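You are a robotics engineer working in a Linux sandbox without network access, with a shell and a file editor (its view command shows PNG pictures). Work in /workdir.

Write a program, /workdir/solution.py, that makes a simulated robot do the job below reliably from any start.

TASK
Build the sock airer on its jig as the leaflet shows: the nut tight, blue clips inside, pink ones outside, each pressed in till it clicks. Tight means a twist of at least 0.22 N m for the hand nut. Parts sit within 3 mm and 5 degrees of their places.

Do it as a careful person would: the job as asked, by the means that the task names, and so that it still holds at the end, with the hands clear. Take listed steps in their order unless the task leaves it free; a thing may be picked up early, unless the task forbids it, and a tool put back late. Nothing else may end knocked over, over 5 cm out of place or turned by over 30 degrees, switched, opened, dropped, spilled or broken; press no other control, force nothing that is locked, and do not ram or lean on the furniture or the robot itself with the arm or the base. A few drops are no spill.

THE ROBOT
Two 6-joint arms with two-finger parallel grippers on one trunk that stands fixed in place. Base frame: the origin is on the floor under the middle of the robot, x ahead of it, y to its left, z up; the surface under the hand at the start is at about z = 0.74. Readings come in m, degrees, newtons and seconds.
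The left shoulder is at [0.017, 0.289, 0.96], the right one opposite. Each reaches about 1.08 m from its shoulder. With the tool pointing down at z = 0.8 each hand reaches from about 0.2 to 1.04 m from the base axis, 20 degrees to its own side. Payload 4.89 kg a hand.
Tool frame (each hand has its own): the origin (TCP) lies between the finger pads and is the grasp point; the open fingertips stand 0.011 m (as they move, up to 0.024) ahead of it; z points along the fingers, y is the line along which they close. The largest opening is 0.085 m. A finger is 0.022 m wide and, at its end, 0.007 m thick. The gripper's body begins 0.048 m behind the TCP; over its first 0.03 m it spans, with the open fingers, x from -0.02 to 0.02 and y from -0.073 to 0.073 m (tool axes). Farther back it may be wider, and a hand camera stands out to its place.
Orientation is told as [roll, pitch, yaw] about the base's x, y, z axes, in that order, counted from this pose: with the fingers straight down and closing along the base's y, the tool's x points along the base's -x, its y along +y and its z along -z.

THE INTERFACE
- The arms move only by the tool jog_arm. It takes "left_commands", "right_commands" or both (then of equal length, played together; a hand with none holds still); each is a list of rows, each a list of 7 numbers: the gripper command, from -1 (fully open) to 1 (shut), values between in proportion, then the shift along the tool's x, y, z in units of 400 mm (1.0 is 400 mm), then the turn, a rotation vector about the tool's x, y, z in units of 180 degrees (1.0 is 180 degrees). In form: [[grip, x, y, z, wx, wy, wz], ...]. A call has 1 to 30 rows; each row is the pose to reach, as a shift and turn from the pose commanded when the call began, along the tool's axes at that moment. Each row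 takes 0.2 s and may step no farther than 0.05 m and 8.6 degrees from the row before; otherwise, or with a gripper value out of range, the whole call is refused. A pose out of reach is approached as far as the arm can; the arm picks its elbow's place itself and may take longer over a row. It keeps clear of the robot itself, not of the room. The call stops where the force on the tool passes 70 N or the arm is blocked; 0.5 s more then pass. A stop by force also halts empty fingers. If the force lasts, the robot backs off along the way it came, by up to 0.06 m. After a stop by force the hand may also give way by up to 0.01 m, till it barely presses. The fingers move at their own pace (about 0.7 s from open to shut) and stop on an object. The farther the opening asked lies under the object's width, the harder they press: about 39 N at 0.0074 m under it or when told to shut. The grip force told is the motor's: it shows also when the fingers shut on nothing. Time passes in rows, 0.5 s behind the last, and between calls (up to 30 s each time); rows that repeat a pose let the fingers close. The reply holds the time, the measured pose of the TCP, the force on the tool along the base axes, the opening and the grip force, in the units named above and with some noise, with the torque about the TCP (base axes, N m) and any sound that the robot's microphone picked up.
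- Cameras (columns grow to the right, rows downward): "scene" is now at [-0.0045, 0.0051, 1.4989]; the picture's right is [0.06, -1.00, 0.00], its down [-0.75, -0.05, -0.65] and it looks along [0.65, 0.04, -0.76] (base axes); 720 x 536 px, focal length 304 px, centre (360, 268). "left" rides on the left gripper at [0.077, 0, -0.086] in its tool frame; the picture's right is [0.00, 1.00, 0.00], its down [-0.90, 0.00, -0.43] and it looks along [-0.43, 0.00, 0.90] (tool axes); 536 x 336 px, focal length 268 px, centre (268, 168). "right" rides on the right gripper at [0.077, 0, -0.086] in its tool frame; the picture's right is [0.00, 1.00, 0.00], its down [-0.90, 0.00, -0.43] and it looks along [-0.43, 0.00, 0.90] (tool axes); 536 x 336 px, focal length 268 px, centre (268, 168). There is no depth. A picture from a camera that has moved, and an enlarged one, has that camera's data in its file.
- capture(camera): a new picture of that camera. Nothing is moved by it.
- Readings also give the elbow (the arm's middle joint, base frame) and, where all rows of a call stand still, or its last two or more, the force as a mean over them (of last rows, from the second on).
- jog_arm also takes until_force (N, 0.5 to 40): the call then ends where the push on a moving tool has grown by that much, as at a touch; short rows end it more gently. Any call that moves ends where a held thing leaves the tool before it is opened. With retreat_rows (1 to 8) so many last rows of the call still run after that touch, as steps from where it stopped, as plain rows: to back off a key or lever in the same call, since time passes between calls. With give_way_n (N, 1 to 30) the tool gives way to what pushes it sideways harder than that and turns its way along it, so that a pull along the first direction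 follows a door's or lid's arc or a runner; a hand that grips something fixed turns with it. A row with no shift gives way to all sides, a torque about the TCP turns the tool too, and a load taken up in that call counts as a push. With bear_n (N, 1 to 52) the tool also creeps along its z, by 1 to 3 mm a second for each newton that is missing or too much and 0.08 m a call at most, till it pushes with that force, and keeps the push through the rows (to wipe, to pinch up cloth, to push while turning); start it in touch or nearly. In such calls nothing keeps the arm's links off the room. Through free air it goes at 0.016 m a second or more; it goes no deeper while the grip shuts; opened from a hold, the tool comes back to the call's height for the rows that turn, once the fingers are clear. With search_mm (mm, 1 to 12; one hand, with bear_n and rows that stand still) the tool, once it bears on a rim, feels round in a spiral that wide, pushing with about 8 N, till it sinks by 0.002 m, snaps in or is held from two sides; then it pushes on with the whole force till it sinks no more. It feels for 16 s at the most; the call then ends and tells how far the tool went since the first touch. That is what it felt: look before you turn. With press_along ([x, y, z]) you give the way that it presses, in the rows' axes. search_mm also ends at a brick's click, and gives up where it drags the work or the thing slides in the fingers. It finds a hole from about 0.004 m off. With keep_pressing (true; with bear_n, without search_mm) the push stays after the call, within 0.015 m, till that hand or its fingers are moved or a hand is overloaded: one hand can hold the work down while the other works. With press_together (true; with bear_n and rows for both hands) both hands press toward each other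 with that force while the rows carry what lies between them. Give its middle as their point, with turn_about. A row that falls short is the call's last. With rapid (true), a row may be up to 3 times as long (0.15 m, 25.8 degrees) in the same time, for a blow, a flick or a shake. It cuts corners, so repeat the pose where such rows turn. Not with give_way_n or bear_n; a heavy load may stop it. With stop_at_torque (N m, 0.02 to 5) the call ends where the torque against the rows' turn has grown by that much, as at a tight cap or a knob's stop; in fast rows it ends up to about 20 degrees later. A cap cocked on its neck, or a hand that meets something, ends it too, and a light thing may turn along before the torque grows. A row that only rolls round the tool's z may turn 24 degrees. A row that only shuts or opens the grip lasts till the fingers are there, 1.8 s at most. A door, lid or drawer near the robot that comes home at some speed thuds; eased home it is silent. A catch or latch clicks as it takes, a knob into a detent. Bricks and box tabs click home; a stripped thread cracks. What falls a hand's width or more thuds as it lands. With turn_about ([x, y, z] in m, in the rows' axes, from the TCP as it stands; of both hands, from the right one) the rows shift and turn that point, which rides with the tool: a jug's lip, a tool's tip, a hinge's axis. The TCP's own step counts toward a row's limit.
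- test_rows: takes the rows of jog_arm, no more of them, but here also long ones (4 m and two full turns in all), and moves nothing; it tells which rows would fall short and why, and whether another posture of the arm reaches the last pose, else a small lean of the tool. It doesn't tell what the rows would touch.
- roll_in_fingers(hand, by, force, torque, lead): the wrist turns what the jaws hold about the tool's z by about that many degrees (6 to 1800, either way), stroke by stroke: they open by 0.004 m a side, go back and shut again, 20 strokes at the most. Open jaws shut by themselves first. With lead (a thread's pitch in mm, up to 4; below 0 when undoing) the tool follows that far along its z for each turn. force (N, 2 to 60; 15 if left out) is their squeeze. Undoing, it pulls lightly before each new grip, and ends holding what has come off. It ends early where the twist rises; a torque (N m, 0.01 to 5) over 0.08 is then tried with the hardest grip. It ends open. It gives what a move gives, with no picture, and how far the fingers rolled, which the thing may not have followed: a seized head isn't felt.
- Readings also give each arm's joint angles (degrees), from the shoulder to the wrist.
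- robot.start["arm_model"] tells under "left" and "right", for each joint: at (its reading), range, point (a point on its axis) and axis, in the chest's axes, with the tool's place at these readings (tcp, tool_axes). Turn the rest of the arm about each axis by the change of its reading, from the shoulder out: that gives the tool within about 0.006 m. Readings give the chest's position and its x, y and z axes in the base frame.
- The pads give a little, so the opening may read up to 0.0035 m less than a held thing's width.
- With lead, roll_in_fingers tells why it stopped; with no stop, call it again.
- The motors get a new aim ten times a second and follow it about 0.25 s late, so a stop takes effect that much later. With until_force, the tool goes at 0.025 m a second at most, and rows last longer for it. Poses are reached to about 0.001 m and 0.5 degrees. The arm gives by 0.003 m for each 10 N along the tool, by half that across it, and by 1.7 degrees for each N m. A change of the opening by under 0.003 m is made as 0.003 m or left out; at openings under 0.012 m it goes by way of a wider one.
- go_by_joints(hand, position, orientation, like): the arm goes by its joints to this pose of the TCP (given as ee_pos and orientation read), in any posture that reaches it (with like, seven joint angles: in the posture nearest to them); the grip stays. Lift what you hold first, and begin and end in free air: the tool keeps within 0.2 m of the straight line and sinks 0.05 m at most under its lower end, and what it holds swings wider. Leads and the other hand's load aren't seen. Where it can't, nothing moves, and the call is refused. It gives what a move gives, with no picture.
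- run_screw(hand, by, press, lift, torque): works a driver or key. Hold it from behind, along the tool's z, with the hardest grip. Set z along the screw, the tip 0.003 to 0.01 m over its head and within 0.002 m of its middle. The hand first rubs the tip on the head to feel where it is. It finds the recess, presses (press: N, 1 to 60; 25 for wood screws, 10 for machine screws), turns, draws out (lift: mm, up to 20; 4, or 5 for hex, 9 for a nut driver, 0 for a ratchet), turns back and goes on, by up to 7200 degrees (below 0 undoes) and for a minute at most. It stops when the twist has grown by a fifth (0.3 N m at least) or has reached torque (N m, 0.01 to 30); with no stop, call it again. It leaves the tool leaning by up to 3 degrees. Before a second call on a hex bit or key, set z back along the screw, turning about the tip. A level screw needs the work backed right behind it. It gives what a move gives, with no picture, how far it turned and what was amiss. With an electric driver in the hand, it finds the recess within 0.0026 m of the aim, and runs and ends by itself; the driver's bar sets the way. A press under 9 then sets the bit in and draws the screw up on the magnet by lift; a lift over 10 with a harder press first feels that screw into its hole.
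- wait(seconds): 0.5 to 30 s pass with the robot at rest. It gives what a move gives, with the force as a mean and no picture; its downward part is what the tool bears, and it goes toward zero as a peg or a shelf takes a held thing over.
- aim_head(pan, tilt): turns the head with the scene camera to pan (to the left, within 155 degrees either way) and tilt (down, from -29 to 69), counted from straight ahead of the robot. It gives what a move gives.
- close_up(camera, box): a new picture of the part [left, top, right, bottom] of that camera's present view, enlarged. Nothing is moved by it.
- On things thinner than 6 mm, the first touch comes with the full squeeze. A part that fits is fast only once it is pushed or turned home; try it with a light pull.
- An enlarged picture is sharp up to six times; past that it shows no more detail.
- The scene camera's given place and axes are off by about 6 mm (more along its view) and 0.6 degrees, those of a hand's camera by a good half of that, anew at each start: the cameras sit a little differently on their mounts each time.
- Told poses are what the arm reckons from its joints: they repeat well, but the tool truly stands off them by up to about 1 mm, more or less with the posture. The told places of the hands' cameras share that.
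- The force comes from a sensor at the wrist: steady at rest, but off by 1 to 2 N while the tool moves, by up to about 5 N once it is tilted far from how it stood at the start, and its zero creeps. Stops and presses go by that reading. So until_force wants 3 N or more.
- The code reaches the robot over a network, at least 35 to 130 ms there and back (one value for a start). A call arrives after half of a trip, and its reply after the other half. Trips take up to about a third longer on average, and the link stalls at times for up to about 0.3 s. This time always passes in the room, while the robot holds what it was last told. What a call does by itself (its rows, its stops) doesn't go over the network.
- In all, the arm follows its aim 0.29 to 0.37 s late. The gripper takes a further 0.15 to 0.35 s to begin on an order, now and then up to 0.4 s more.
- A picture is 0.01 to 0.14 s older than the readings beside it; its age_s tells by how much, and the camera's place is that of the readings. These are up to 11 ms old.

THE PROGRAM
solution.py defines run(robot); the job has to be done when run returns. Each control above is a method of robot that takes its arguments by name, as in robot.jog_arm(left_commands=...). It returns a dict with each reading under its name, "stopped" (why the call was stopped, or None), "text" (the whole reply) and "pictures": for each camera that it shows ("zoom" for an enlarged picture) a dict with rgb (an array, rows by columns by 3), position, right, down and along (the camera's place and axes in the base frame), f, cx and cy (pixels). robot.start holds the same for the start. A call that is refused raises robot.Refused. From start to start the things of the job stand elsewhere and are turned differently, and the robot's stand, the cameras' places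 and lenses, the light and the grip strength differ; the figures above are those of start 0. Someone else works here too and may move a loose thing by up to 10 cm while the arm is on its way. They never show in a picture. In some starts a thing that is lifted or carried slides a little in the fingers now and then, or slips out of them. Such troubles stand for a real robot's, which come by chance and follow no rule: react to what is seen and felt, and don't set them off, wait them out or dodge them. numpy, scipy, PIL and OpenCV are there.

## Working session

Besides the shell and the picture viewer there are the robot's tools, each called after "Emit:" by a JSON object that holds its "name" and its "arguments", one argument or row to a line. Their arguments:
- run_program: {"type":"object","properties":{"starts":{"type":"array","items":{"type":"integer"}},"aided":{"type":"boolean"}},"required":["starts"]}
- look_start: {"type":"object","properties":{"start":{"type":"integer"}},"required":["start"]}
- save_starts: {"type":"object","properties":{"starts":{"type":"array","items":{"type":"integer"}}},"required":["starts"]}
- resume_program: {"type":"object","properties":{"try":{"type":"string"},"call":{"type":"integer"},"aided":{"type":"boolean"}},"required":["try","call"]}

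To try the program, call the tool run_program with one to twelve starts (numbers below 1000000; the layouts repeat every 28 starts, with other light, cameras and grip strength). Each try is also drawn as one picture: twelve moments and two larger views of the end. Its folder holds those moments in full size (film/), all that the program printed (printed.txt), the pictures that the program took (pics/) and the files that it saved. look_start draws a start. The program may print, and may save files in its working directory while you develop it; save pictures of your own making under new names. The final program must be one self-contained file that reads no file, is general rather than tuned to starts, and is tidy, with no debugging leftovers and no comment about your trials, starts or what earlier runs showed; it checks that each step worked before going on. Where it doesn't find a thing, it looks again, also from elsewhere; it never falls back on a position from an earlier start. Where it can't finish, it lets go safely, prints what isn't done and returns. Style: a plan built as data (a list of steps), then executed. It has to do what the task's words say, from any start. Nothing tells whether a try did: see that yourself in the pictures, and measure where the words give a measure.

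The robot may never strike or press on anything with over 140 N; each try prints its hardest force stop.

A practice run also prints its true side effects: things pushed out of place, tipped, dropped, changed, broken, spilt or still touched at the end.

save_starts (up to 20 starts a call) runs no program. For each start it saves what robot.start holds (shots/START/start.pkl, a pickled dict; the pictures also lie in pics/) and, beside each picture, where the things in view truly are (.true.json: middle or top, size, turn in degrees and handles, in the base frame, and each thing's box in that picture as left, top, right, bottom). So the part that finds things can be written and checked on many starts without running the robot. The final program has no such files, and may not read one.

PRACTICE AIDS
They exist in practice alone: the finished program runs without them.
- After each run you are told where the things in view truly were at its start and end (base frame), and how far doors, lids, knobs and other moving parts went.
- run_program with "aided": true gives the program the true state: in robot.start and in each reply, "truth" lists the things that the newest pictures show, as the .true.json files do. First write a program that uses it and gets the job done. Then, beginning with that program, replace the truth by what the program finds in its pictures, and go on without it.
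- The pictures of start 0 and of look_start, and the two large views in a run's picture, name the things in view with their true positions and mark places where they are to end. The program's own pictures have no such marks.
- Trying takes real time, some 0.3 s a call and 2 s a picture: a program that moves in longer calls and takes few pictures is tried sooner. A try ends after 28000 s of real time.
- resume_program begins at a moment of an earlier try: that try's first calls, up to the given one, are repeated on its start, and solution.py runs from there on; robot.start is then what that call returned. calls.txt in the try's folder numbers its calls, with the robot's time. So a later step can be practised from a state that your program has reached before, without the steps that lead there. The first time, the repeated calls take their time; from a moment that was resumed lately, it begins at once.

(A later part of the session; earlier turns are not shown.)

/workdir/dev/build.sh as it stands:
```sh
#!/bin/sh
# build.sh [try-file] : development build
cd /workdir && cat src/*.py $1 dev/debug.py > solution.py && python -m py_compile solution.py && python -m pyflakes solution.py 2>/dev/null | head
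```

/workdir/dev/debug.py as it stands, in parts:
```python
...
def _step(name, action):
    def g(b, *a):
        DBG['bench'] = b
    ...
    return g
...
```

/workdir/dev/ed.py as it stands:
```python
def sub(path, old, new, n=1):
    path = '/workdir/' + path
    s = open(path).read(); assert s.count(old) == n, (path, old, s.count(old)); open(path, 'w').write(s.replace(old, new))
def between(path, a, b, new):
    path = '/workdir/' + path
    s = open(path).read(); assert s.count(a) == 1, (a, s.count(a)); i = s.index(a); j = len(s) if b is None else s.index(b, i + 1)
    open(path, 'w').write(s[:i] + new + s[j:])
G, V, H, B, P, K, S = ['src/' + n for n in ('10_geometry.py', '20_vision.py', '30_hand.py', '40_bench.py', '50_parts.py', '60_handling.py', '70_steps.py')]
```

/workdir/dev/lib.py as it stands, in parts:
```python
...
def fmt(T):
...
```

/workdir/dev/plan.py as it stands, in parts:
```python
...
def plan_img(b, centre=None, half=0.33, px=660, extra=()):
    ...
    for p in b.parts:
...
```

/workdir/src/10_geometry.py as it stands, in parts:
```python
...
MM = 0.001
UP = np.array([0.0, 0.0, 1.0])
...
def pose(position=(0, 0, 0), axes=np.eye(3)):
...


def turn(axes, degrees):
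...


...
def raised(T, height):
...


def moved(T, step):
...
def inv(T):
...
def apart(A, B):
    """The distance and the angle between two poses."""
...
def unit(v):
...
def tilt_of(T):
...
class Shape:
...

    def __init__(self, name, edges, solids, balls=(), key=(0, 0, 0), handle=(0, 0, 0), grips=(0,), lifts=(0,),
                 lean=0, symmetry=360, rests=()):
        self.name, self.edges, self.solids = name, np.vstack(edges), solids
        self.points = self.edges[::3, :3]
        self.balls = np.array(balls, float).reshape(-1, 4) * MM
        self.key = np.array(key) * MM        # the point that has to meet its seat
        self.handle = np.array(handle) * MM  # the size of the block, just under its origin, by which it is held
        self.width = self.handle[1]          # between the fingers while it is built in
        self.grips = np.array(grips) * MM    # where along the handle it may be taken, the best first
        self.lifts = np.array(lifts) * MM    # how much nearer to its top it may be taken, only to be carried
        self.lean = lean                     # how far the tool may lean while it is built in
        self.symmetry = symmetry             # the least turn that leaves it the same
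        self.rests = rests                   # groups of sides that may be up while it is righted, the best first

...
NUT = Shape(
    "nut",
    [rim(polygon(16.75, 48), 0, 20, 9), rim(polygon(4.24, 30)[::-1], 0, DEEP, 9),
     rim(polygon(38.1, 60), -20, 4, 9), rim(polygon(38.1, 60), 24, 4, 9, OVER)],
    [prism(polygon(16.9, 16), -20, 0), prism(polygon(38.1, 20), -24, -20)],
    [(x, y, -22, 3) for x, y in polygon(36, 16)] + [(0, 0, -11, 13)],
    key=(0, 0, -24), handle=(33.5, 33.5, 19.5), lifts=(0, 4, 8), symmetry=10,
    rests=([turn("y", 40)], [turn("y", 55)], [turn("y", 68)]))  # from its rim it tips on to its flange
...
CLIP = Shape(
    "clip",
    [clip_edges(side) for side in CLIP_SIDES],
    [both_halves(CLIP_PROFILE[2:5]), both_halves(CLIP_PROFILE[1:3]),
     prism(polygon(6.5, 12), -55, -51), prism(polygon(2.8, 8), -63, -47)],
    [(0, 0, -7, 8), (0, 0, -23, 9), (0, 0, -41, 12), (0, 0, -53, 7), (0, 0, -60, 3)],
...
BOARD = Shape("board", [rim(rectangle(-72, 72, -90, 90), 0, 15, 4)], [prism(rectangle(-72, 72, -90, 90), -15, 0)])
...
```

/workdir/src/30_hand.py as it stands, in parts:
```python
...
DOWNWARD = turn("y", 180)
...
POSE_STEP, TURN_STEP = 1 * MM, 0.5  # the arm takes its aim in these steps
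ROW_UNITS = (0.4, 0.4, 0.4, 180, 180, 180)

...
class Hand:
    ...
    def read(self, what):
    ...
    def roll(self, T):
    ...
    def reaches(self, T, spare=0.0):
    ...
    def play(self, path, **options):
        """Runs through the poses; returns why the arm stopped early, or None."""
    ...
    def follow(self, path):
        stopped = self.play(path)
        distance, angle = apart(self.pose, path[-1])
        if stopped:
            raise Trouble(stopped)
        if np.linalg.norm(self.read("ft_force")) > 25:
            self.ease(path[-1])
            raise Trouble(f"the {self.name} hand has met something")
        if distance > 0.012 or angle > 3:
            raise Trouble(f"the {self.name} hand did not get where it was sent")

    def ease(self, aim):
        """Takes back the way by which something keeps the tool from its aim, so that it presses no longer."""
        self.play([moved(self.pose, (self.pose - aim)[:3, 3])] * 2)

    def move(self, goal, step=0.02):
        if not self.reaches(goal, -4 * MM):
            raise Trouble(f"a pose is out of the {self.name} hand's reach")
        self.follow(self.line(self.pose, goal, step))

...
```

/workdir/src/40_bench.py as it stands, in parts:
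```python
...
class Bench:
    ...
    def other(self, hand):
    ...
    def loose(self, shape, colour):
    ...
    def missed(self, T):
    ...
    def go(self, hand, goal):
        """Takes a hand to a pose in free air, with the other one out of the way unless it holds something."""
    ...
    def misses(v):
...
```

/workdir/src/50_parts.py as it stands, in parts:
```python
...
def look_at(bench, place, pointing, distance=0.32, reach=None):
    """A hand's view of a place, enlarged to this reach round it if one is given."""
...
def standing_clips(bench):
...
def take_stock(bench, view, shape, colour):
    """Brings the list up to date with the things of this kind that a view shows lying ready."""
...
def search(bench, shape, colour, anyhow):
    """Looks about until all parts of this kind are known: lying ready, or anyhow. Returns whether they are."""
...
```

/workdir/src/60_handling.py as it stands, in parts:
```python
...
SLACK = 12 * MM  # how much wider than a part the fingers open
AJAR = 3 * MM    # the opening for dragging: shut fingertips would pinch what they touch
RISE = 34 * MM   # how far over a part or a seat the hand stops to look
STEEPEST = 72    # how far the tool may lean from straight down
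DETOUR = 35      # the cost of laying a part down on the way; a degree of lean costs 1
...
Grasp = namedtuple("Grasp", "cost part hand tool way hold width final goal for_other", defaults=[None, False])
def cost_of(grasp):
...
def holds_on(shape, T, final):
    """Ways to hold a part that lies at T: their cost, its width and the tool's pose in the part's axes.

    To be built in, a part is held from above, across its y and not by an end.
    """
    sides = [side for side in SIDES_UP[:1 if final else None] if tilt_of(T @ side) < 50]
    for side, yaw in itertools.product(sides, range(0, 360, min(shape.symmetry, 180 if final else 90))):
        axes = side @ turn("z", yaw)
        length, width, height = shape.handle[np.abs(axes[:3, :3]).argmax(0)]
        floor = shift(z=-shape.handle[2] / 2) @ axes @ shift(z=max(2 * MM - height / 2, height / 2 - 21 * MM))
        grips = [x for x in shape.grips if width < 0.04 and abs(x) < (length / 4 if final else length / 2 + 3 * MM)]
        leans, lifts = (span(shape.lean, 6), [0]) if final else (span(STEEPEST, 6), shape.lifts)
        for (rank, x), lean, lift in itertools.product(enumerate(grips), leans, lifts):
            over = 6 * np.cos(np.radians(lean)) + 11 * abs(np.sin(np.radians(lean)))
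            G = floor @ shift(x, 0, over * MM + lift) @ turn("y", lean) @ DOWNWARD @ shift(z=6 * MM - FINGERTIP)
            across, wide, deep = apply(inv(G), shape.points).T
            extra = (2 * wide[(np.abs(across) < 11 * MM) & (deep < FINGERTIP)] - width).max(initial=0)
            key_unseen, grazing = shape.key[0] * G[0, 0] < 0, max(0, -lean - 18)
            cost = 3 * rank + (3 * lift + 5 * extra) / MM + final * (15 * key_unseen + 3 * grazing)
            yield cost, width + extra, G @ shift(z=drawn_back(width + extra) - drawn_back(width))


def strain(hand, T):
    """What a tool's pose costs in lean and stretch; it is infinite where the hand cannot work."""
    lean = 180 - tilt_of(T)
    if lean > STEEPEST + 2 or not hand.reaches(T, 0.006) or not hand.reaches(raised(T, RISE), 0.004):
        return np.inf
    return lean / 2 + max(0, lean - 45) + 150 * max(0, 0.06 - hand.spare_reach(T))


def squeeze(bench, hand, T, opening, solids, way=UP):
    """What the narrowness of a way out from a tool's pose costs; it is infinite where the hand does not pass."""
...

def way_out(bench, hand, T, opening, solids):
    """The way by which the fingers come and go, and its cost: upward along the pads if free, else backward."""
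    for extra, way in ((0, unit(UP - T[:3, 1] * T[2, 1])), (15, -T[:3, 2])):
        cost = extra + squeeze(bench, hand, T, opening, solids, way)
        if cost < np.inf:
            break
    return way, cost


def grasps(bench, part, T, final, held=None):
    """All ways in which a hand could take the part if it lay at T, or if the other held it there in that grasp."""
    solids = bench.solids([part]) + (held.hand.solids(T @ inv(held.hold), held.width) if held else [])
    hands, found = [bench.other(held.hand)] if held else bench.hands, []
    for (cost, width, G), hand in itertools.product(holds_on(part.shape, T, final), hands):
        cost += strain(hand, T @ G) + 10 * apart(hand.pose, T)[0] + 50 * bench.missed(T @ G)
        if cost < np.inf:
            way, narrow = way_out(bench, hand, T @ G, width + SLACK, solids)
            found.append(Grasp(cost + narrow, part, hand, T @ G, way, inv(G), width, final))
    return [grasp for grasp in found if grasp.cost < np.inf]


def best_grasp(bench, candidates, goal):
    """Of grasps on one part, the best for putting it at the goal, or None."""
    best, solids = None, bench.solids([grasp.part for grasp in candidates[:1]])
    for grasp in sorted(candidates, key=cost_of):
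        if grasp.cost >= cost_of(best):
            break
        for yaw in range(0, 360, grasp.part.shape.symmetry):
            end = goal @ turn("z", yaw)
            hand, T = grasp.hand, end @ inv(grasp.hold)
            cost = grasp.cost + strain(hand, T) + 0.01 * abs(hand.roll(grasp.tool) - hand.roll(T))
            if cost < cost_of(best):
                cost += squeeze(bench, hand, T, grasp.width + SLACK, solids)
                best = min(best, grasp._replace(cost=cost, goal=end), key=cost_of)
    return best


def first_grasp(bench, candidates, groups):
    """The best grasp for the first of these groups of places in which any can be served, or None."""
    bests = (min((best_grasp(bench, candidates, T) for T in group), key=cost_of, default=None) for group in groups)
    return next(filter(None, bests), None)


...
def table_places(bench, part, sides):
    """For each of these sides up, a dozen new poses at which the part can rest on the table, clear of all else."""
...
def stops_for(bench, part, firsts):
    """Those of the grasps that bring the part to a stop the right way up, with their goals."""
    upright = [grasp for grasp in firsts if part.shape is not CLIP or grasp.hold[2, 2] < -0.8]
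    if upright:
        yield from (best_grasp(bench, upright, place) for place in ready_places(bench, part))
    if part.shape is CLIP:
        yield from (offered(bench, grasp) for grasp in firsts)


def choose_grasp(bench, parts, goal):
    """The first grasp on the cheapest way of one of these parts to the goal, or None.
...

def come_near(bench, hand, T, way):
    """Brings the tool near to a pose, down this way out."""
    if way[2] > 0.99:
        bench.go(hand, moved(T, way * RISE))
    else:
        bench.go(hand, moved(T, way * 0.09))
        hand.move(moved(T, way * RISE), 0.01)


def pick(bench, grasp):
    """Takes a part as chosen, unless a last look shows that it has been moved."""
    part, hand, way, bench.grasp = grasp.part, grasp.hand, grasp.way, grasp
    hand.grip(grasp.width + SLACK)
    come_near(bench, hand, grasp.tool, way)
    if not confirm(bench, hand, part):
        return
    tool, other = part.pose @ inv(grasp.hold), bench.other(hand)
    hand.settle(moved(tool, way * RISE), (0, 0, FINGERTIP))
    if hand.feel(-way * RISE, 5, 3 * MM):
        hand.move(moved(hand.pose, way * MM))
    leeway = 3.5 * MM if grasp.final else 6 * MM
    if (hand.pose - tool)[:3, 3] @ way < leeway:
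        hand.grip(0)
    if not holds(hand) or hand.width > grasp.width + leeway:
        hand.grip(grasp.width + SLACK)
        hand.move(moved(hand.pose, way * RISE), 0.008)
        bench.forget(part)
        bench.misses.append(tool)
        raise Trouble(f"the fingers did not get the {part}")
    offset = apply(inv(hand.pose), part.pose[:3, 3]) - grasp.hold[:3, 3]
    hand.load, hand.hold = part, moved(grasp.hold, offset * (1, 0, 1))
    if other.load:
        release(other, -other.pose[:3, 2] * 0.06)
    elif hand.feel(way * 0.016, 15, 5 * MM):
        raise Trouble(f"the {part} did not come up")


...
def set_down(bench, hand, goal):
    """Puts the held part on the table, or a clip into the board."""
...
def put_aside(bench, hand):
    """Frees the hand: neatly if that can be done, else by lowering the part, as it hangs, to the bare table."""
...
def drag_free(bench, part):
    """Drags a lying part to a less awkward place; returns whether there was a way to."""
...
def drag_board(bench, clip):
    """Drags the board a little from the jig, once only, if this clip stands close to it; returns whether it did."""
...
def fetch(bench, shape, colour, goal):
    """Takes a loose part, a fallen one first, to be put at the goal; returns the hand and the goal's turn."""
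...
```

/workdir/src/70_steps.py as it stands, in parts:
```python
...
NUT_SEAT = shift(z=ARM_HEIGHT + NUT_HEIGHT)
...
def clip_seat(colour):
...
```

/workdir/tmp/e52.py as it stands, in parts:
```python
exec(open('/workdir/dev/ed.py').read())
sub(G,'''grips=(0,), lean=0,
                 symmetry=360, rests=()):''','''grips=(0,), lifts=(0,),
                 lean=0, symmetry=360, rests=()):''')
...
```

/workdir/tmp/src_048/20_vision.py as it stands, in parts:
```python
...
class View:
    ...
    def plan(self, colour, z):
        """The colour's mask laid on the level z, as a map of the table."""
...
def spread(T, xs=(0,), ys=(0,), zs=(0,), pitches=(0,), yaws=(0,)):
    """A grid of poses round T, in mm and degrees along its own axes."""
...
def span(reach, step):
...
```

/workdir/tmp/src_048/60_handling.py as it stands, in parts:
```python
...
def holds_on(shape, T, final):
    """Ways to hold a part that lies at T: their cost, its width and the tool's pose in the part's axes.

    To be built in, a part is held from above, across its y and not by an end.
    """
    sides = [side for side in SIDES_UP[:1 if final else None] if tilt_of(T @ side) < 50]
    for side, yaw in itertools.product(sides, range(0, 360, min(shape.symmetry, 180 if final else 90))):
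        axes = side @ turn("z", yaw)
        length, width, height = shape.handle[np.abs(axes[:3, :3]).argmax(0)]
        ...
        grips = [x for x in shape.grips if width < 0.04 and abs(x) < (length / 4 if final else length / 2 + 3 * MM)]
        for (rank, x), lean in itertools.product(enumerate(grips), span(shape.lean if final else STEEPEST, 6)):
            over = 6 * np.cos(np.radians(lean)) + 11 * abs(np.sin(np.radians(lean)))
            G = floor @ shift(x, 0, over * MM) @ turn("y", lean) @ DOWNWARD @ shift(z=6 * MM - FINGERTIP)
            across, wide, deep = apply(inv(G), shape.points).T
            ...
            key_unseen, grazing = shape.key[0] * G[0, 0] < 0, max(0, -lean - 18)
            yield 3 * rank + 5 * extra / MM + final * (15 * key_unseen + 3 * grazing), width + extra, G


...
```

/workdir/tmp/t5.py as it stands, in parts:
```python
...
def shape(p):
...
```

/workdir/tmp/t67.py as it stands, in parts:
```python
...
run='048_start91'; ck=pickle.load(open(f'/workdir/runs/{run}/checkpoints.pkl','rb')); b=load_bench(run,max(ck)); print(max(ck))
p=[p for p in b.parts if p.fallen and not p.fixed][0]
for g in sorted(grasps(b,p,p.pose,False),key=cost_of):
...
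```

```bash
cd /workdir && cat > tmp/e53.py <<'EOF'
exec(open('/workdir/dev/ed.py').read())
sub(G,'''grips=(0,), lifts=(0,),
                 lean=0, symmetry=360, rests=()):''','''grips=(0,), lean=0,
                 symmetry=360, rests=()):''')
sub(G,'''        self.lifts = np.array(lifts) * MM    # how much nearer to its top it may be taken, only to be carried
''','')
sub(G,'lifts=(0, 4, 8), symmetry=10,','symmetry=30,')
sub(K,'''        leans, lifts = (span(shape.lean, 6), [0]) if final else (span(STEEPEST, 6), shape.lifts)
        for (rank, x), lean, lift in itertools.product(enumerate(grips), leans, lifts):''','''        for (rank, x), lean in itertools.product(enumerate(grips), span(shape.lean if final else STEEPEST, 6)):''')
sub(K,'over * MM + lift)','over * MM)')
sub(K,'(3 * lift + 5 * extra) / MM','5 * extra / MM')
sub(K,'''def strain(hand, T):''','''def high_holds(T):
    """More ways to hold an upright nut, for where the jig is in the hand's way: high on its knob, from any side."""
    for (cost, width, G), yaw, lift in itertools.product(holds_on(NUT, T, False), (0, 10, 20), (0, 4, 8)):
        yield cost + 3 * lift, width, raised(turn("z", yaw) @ G, lift * MM)


def strain(hand, T):''')
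between(K,'def way_out(','def first_grasp(','''def way_out(bench, hand, T, opening, solids):
    """The way by which the fingers come and go, and its cost: upward along the pads if free, else backward."""
    for extra, way in ((0, unit(UP - T[:3, 1] * T[2, 1])), (15, -T[:3, 2])):
        cost = extra + squeeze(bench, hand, T, opening, solids, way)
        if cost < np.inf and (way[2] > 0.99 or squeeze(bench, hand, moved(T, way * RUN_UP), opening, solids) < np.inf):
            return way, cost
    return UP, np.inf


def grasps(bench, part, T, final, held=None):
    """All ways in which a hand could take the part if it lay at T, or if the other held it there in that grasp."""
    solids = bench.solids([part]) + (held.hand.solids(T @ inv(held.hold), held.width) if held else [])

    def possible(ways_to_hold):
        for (cost, width, G), hand in itertools.product(ways_to_hold, [bench.other(held.hand)] if held else bench.hands):
            cost += strain(hand, T @ G)
            way, narrow = way_out(bench, hand, T @ G, width + SLACK, solids) if cost < np.inf else (UP, cost)
            if narrow < np.inf:
                cost += narrow + 10 * apart(hand.pose, T)[0] + 50 * bench.missed(T @ G)
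                yield Grasp(cost, part, hand, T @ G, way, inv(G), width, final)

    found = list(possible(holds_on(part.shape, T, final)))
    return found if found or final or part.shape is not NUT or tilt_of(T) > 50 else list(possible(high_holds(T)))


def best_grasp(bench, candidates, goal):
    """Of grasps on one part, the best for putting it at the goal, or None."""
    if not candidates:
        return None
    best, part = None, candidates[0].part
    solids, ends = bench.solids([part]), spread(goal, yaws=range(0, 360, part.shape.symmetry))
    for grasp, end in itertools.product(sorted(candidates, key=cost_of), ends):
        if grasp.cost >= cost_of(best):
            break
        hand, T = grasp.hand, end @ inv(grasp.hold)
        cost = grasp.cost + strain(hand, T)
        if cost < cost_of(best):
            cost += 0.01 * abs(hand.roll(grasp.tool) - hand.roll(T))
        if cost < cost_of(best):
            cost += squeeze(bench, hand, T, grasp.width + SLACK, solids)
            best = min(best, grasp._replace(cost=cost, goal=end), key=cost_of)
    return best


''')
sub(K,'''STEEPEST = 72 ''','''RUN_UP = 0.09    # how far from a part the hand begins a slanting way to it
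STEEPEST = 72 ''')
sub(K,'bench.go(hand, moved(T, way * 0.09))','bench.go(hand, moved(T, way * RUN_UP))')
between(K,'def come_near(','def pick(','''def come_near(bench, hand, T, way):
    """Brings the tool near to a pose, down this way out; a pose that it cannot get to is noted as missed."""
    bench.misses.append(T)
    if way[2] > 0.99:
        bench.go(hand, moved(T, way * RISE))
    else:
        bench.go(hand, moved(T, way * RUN_UP))
        hand.move(moved(T, way * RISE), 0.01)
    bench.misses.pop()


''')
sub(K,'''    upright = [grasp for grasp in firsts if part.shape is not CLIP or grasp.hold[2, 2] < -0.8]
''','''    upright = firsts
    if part.shape is CLIP:
        upright = [grasp for grasp in firsts if grasp.hold[2, 2] < -0.8 and abs(grasp.hold[1, 1]) >= 0.9 * part.fallen]
''')
sub(H,'''            self.ease(path[-1])
            raise Trouble''','''            self.give_way()
            raise Trouble''')
between(H,'    def ease(self, aim):','    def move(','''    def give_way(self):
        """Backs off from what pushes on the tool."""
        for _ in range(5):
            force = np.array(self.read("ft_force"))
            if np.linalg.norm(force) > 8:
                self.play([moved(self.pose, force * GIVE)] * 2)

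''')
sub(H,'''        self.ease(path[-1])
        return True''','''        self.play([moved(self.pose, (self.pose - path[-1])[:3, 3])] * 2)
        return True''')
sub(H,'''ROW_UNITS =''','''GIVE = 0.3 * MM  # how far the arm yields to each newton
ROW_UNITS =''')
EOF
python tmp/e53.py; awk 'length>120' src/*.py; sed -i 's/^p=\[p for p in b.parts if p.fallen and not p.fixed\]\[0\]/p=[p for p in b.parts if p.fallen and not p.fixed][-1]; print(fmt(p.pose))/' tmp/t67.py; cat >> tmp/t67.py <<'EOF'
print(choose_grasp(b,[p],b.built['arm',3].pose@clip_seat('pink')))
exec(open('/workdir/dev/plan.py').read()); cv2.imwrite('/workdir/tmp/a.png',plan_img(b,px=600,half=0.35))
def drag(bench,touches,step,solids):
    steps = [pose(step * k) for k in np.linspace(0, 1, 12)]
    for c, hand, T, way in sorted(touches, key=lambda touch: touch[0])[:40]:
        if all(strain(hand, step @ T) + squeeze(bench, hand, step @ T, AJAR, solids, way) < np.inf for step in steps):
            print(c,hand.name,fmt(T@DOWNWARD),way,step); return True
    return False
print(drag_free(b,p))
EOF
(timeout 500 python -u tmp/t66.py > tmp/o0.txt 2>&1 &); python tmp/t67.py; sleep 200; cat tmp/o0.txt
```

```text
        for (cost, width, G), hand in itertools.product(ways_to_hold, [bench.other(held.hand)] if held else bench.hands):
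631
[776.4 -167.7 746.1 | 90.68 -1.85 -143.69]
125 right [802.5 -202.2 764.3 | -3.62 59.27 -56.80] [ 0.523 -0.683  0.51 ] [31, 36, 39, 42, 49, 58, 68, 80] [-36, -40, -47, -58, -71, -86]
Grasp(cost=np.float64(171.90097152019192), part=<__main__.Part object at 0x7fe5a0f675c0>, hand=<__main__.Hand object at 0x7fe5b04f47d0>, tool=array([[-0.28 ,  0.805, -0.523,  0.802],
       [ 0.428,  0.592,  0.683, -0.202],
       [ 0.86 , -0.032, -0.51 ,  0.764],
       [ 0.   ,  0.   ,  0.   ,  1.   ]]), way=array([ 0.523, -0.683,  0.51 ]), hold=array([[-0.   ,  0.866,  0.5  ,  0.006],
       [-1.   ,  0.   , -0.   , -0.   ],
       [-0.   , -0.5  ,  0.866,  0.046],
       [ 0.   ,  0.   ,  0.   ,  1.   ]]), width=np.float64(0.020142608695652185), final=False, goal=array([[ 0.   , -0.   ,  1.   ,  0.64 ],
       [ 1.   ,  0.   , -0.   ,  0.16 ],
       [ 0.   ,  1.   ,  0.   ,  0.746],
       [ 0.   ,  0.   ,  0.   ,  1.   ]]), for_other=False)
35.12012582963262 right [807.8 -212.6 780.1 | 0.00 27.00 -90.00] [-0.    -0.454  0.891] [-0.099 -0.011  0.   ]
True
048_start96 10s ('129', 'right', '[986.8 -1.9 780.7 | 0.00 30.00 -150.00]', '[600.0 200.0 763.5 | 0.00 0.00 60.00]')
048_start91 3s ('84', 'left', '[1009.4 91.9 773.0 | 0.00 30.00 141.25]', '[640.0 120.0 763.8 | 0.00 0.00 90.00]')
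048_start86 3s ('79', 'left', '[1006.1 58.1 772.2 | 0.00 30.00 136.85]', '[600.0 240.0 763.0 | 0.00 0.00 30.00]')
048_start93 5s ('67', 'left', '[974.2 133.5 772.5 | -0.00 -12.00 -11.30]', '[560.0 160.0 763.7 | 0.00 0.00 60.00]')
039_start97 7s ('51', 'left', '[870.1 6.7 770.7 | 0.00 6.00 140.00]', '[480.0 240.0 762.7 | 0.00 0.00 90.00]')
039_start99 9s ('52', 'left', '[900.5 56.7 772.4 | -0.00 -6.00 -30.77]', '[520.0 200.0 764.4 | 0.00 0.00 30.00]')
048_start90 0s ('7', 'right', '[812.4 -121.1 771.2 | -0.00 0.00 169.99]', '[625.1 -100.2 854.2 | 0.00 -0.00 90.19]')
over 7s ('305', 'left', '[507.5 204.3 759.7 | -0.00 60.00 30.00]', '[520.0 160.0 784.4 | -51.06 -53.41 -122.98]', np.float64(68.00000000000001), np.float64(128.00000000000003), array([ 6.472, -0.   ,  6.27 ]))
over 6s ('306', 'left', '[745.7 157.5 759.7 | 0.00 60.00 120.00]', '[520.0 120.0 784.4 | -64.99 27.62 -77.80]', np.float64(68.00000000000001), np.float64(128.00000000000003), array([6.472, 0.   , 6.27 ]))
over 4s ('347', 'right', '[804.3 -107.5 759.7 | -0.00 60.00 -60.00]', '[520.0 160.0 784.4 | 64.99 -27.62 102.20]', np.float64(68.00000000000001), np.float64(127.99999999999997), array([6.472, 0.   , 6.27 ]))
```

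```bash
cd /workdir && cat > tmp/e54.py <<'EOF'
exec(open('/workdir/dev/ed.py').read())
sub(K,'''RUN_UP = 0.09    # how far from a part the hand begins a slanting way to it
''','')
between(K,'def way_out(','def grasps(','''def run_up(hand, T, way):
    """Where the tool begins its way in to a pose: a slanting way is begun farther out, if the hand reaches there."""
    backs = (0.09, 0.06) if way[2] < 0.99 else ()
    return moved(T, way * next((back for back in backs if hand.reaches(moved(T, way * back), 0.004)), RISE))


def way_out(bench, hand, T, opening, solids):
    """The way by which the fingers come and go, and its cost: upward along the pads if free, else backward."""
    for extra, way in ((0, unit(UP - T[:3, 1] * T[2, 1])), (15, -T[:3, 2])):
        cost, start = extra + squeeze(bench, hand, T, opening, solids, way), run_up(hand, T, way)
        if cost < np.inf and hand.reaches(start) and squeeze(bench, hand, start, opening, solids) < np.inf:
            return way, cost
    return UP, np.inf


''')
sub(K,'''    if way[2] > 0.99:
        bench.go(hand, moved(T, way * RISE))
    else:
        bench.go(hand, moved(T, way * RUN_UP))
        hand.move''','''    bench.go(hand, run_up(hand, T, way))
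    if apart(hand.pose, T)[0] > RISE + 0.012:
        hand.move''')
sub(K,'''
    def possible(ways_to_hold):
        for (cost, width, G), hand in itertools.product(ways_to_hold, [bench.other(held.hand)] if held else bench.hands):
''','''    hands = [bench.other(held.hand)] if held else bench.hands

    def possible(ways_to_hold):
        for (cost, width, G), hand in itertools.product(ways_to_hold, hands):
''')
EOF
python tmp/e54.py; awk 'length>120' src/*.py; python tmp/t67.py | tail -4 | cut -c1-200; cat > dev/flip.py <<'EOF'


# ---- practice only: lay the nut upside down first
def flip_nut(bench):
    nut = bench.loose(NUT, 'yellow')[0]
    g = first_grasp(bench, grasps(bench, nut, nut.pose, False), [table_places(bench, nut, [turn('y', a)]) for a in (130, 120, 110, 100)])
    if not g: return print('no flip')
    pick(bench, g)
    if g.hand.load: set_down(bench, g.hand, g.goal); print('flipped')
_i = [s[0] for s in PLAN].index('fit arm 1')
PLAN.insert(_i, ('flip', _step('flip', flip_nut)))
def take_nut(bench):
    hand, way = fetch(bench, NUT, "yellow", bench.jig.pose @ NUT_SEAT); print('nut taken'); put_aside(bench, hand)
def try_board(bench):
    c = min(standing_clips(bench), key=lambda c: apart(c.pose, bench.jig.pose)[0]); b0 = bench.loose(BOARD, 'wood')[0].pose
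    if drag_board(bench, c):
        take_stock(bench, look_at(bench, b0[:3, 3], -UP), BOARD, 'wood'); print('board', fmt(inv(b0) @ bench.loose(BOARD, 'wood')[0].pose))
def try_nut_drag(bench):
    nut = bench.loose(NUT, 'yellow')[0]; a = nut.pose
    if drag_free(bench, nut):
        search(bench, NUT, 'yellow', True); print('nut', fmt(a), fmt(nut.pose), fmt(bench.loose(NUT, 'yellow')[0].pose))
PLAN = PLAN[:_i + 1] + [(f.__name__, _step(f.__name__, f)) for f in (take_nut, try_nut_drag, try_board)]
ATTEMPTS = 3
EOF
dev/build.sh dev/flip.py
```

```text
[776.4 -167.7 746.1 | 90.68 -1.85 -143.69]
None
35.12012582963262 right [807.8 -212.6 780.1 | 0.00 27.00 -90.00] [-0.    -0.454  0.891] [-0.099 -0.011  0.   ]
True
```

Emit:
{"name": "run_program", "arguments": {
  "starts": [96,27,5,23],
  "aided": true
}}

```text
start 96: the program crashed; ended at 0 s after 0 calls; force stops 0; side effects: none; picture: runs/050_start96/film.png
truly, at the start (base frame, m): airer arm middle [0.612, 0.179, 0.747], turned 143.0 degrees; airer arm middle [0.78, 0.449, 0.747], turned -33.0 degrees; airer arm middle [0.625, 0.273, 0.747], turned 22.0 degrees; airer arm middle [0.653, 0.36, 0.747], turned 168.0 degrees; airer arm middle [0.884, 0.334, 0.747], turned 62.0 degrees; airer arm middle [0.772, 0.186, 0.747], turned -81.0 degrees; sock clip middle [0.776, -0.335, 0.778], turned 3.0 degrees; sock clip middle [0.724, -0.338, 0.778], turned 3.0 degrees; sock clip middle [0.669, -0.294, 0.778], turned 3.0 degrees; sock clip middle [0.773, -0.289, 0.778], turned 3.0 degrees; sock clip middle [0.664, -0.203, 0.778], turned 3.0 degrees; sock clip middle [0.667, -0.248, 0.778], turned 3.0 degrees; sock clip middle [0.716, -0.2, 0.778], turned 3.0 degrees; sock clip middle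 [0.721, -0.292, 0.778], turned 3.0 degrees; sock clip middle [0.771, -0.243, 0.778], turned 3.0 degrees; sock clip middle [0.719, -0.246, 0.778], turned 3.0 degrees
truly, at the end (base frame, m): airer arm middle [0.612, 0.179, 0.747], turned 143.0 degrees; airer arm middle [0.78, 0.449, 0.747], turned -33.0 degrees; airer arm middle [0.625, 0.273, 0.747], turned 22.0 degrees; airer arm middle [0.653, 0.36, 0.747], turned 168.0 degrees; airer arm middle [0.884, 0.334, 0.747], turned 62.0 degrees; airer arm middle [0.772, 0.186, 0.747], turned -81.0 degrees; sock clip middle [0.776, -0.335, 0.778], turned 3.0 degrees; sock clip middle [0.724, -0.338, 0.778], turned 3.0 degrees; sock clip middle [0.669, -0.294, 0.778], turned 3.0 degrees; sock clip middle [0.773, -0.289, 0.778], turned 3.0 degrees; sock clip middle [0.664, -0.203, 0.778], turned 3.0 degrees; sock clip middle [0.667, -0.248, 0.778], turned 3.0 degrees; sock clip middle [0.716, -0.2, 0.778], turned 3.0 degrees; sock clip middle [0.721, -0.292, 0.778], turned 3.0 degrees; sock clip middle [0.771, -0.243, 0.778], turned 3.0 degrees; sock clip middle [0.719, -0.246, 0.778], turned 3.0 degrees
Traceback (most recent call last):
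  File "solution.py", line 2027, in <module>
    PLAN.insert(_i, ('flip', _step('flip', flip_nut)))
                             ^^^^^
NameError: name '_step' is not defined

start 27: the program crashed; ended at 0 s after 0 calls; force stops 0; side effects: none; picture: runs/050_start27/film.png
truly, at the start (base frame, m): airer arm middle [0.859, -0.08, 0.747], turned -84.0 degrees; airer arm middle [0.493, 0.053, 0.747], turned -107.0 degrees; airer arm middle [0.652, 0.128, 0.747], turned -86.0 degrees; airer arm middle [0.727, 0.226, 0.747], turned 178.0 degrees; airer arm middle [0.499, 0.424, 0.747], turned 56.0 degrees; airer arm middle [0.55, 0.304, 0.747], turned 161.0 degrees; sock clip middle [0.756, -0.475, 0.778], turned -6.0 degrees; sock clip middle [0.704, -0.469, 0.778], turned -6.0 degrees; sock clip middle [0.658, -0.418, 0.778], turned -6.0 degrees; sock clip middle [0.761, -0.429, 0.778], turned -6.0 degrees; sock clip middle [0.667, -0.327, 0.778], turned -6.0 degrees; sock clip middle [0.663, -0.372, 0.778], turned -6.0 degrees; sock clip middle [0.719, -0.332, 0.778], turned -6.0 degrees; sock clip middle [0.709, -0.424, 0.778], turned -6.0 degrees; sock clip middle [0.766, -0.383, 0.778], turned -6.0 degrees; sock clip middle [0.714, -0.378, 0.778], turned -6.0 degrees
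truly, at the end (base frame, m): airer arm middle [0.859, -0.08, 0.747], turned -84.0 degrees; airer arm middle [0.493, 0.053, 0.747], turned -107.0 degrees; airer arm middle [0.652, 0.128, 0.747], turned -86.0 degrees; airer arm middle [0.727, 0.226, 0.747], turned 178.0 degrees; airer arm middle [0.499, 0.424, 0.747], turned 56.0 degrees; airer arm middle [0.55, 0.304, 0.747], turned 161.0 degrees; sock clip middle [0.756, -0.475, 0.778], turned -6.0 degrees; sock clip middle [0.704, -0.469, 0.778], turned -6.0 degrees; sock clip middle [0.658, -0.418, 0.778], turned -6.0 degrees; sock clip middle [0.761, -0.429, 0.778], turned -6.0 degrees; sock clip middle [0.667, -0.327, 0.778], turned -6.0 degrees; sock clip middle [0.663, -0.372, 0.778], turned -6.0 degrees; sock clip middle [0.719, -0.332, 0.778], turned -6.0 degrees; sock clip middle [0.709, -0.424, 0.778], turned -6.0 degrees; sock clip middle [0.766, -0.383, 0.778], turned -6.0 degrees; sock clip middle [0.714, -0.378, 0.778], turned -6.0 degrees
Traceback (most recent call last):
  File "solution.py", line 2027, in <module>
    PLAN.insert(_i, ('flip', _step('flip', flip_nut)))
                             ^^^^^
NameError: name '_step' is not defined

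start 5: the program crashed; ended at 0 s after 0 calls; force stops 0; side effects: none; picture: runs/050_start5/film.png
truly, at the start (base frame, m): airer arm middle [0.829, 0.167, 0.747], turned -4.0 degrees; airer arm middle [0.847, 0.313, 0.747], turned -80.0 degrees; airer arm middle [0.779, 0.274, 0.747], turned -87.0 degrees; airer arm middle [0.587, 0.338, 0.747], turned 18.0 degrees; airer arm middle [0.651, 0.202, 0.747], turned -144.0 degrees; airer arm middle [0.688, 0.443, 0.747], turned -67.0 degrees; sock clip middle [0.694, -0.308, 0.778], turned -37.0 degrees; sock clip middle [0.653, -0.277, 0.778], turned -37.0 degrees; sock clip middle [0.638, -0.209, 0.778], turned -37.0 degrees; sock clip middle [0.722, -0.271, 0.778], turned -37.0 degrees; sock clip middle [0.693, -0.135, 0.778], turned -37.0 degrees; sock clip middle [0.666, -0.172, 0.778], turned -37.0 degrees; sock clip middle [0.735, -0.166, 0.778], turned -37.0 degrees; sock clip middle [0.68, -0.24, 0.778], turned -37.0 degrees; sock clip middle [0.749, -0.234, 0.778], turned -37.0 degrees; sock clip middle [0.708, -0.203, 0.778], turned -37.0 degrees
truly, at the end (base frame, m): airer arm middle [0.829, 0.167, 0.747], turned -4.0 degrees; airer arm middle [0.847, 0.313, 0.747], turned -80.0 degrees; airer arm middle [0.779, 0.274, 0.747], turned -87.0 degrees; airer arm middle [0.587, 0.338, 0.747], turned 18.0 degrees; airer arm middle [0.651, 0.202, 0.747], turned -144.0 degrees; airer arm middle [0.688, 0.443, 0.747], turned -67.0 degrees; sock clip middle [0.694, -0.308, 0.778], turned -37.0 degrees; sock clip middle [0.653, -0.277, 0.778], turned -37.0 degrees; sock clip middle [0.638, -0.209, 0.778], turned -37.0 degrees; sock clip middle [0.722, -0.271, 0.778], turned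 -37.0 degrees; sock clip middle [0.693, -0.135, 0.778], turned -37.0 degrees; sock clip middle [0.666, -0.172, 0.778], turned -37.0 degrees; sock clip middle [0.735, -0.166, 0.778], turned -37.0 degrees; sock clip middle [0.68, -0.24, 0.778], turned -37.0 degrees; sock clip middle [0.749, -0.234, 0.778], turned -37.0 degrees; sock clip middle [0.708, -0.203, 0.778], turned -37.0 degrees
Traceback (most recent call last):
  File "solution.py", line 2027, in <module>
    PLAN.insert(_i, ('flip', _step('flip', flip_nut)))
                             ^^^^^
NameError: name '_step' is not defined

start 23: the program crashed; ended at 0 s after 0 calls; force stops 0; side effects: none; picture: runs/050_start23/film.png
truly, at the start (base frame, m): airer arm middle [0.844, -0.103, 0.747], turned -68.0 degrees; airer arm middle [0.38, 0.165, 0.747], turned 79.0 degrees; airer arm middle [0.463, 0.131, 0.747], turned 48.0 degrees; airer arm middle [0.729, 0.352, 0.747], turned 89.0 degrees; airer arm middle [0.522, 0.282, 0.747], turned 22.0 degrees; airer arm middle [0.602, 0.442, 0.747], turned 47.0 degrees; sock clip middle [0.782, -0.388, 0.778], turned -20.0 degrees; sock clip middle [0.733, -0.371, 0.778], turned -20.0 degrees; sock clip middle [0.699, -0.31, 0.778], turned -20.0 degrees; sock clip middle [0.797, -0.345, 0.778], turned -20.0 degrees; sock clip middle [0.73, -0.223, 0.778], turned -20.0 degrees; sock clip middle [0.715, -0.267, 0.778], turned -20.0 degrees; sock clip middle [0.779, -0.241, 0.778], turned -20.0 degrees; sock clip middle [0.748, -0.327, 0.778], turned -20.0 degrees; sock clip middle [0.813, -0.302, 0.778], turned -20.0 degrees; sock clip middle [0.764, -0.284, 0.778], turned -20.0 degrees
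truly, at the end (base frame, m): airer arm middle [0.844, -0.103, 0.747], turned -68.0 degrees; airer arm middle [0.38, 0.165, 0.747], turned 79.0 degrees; airer arm middle [0.463, 0.131, 0.747], turned 48.0 degrees; airer arm middle [0.729, 0.352, 0.747], turned 89.0 degrees; airer arm middle [0.522, 0.282, 0.747], turned 22.0 degrees; airer arm middle [0.602, 0.442, 0.747], turned 47.0 degrees; sock clip middle [0.782, -0.388, 0.778], turned -20.0 degrees; sock clip middle [0.733, -0.371, 0.778], turned -20.0 degrees; sock clip middle [0.699, -0.31, 0.778], turned -20.0 degrees; sock clip middle [0.797, -0.345, 0.778], turned -20.0 degrees; sock clip middle [0.73, -0.223, 0.778], turned -20.0 degrees; sock clip middle [0.715, -0.267, 0.778], turned -20.0 degrees; sock clip middle [0.779, -0.241, 0.778], turned -20.0 degrees; sock clip middle [0.748, -0.327, 0.778], turned -20.0 degrees; sock clip middle [0.813, -0.302, 0.778], turned -20.0 degrees; sock clip middle [0.764, -0.284, 0.778], turned -20.0 degrees
Traceback (most recent call last):
  File "solution.py", line 2027, in <module>
    PLAN.insert(_i, ('flip', _step('flip', flip_nut)))
                             ^^^^^
NameError: name '_step' is not defined
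```

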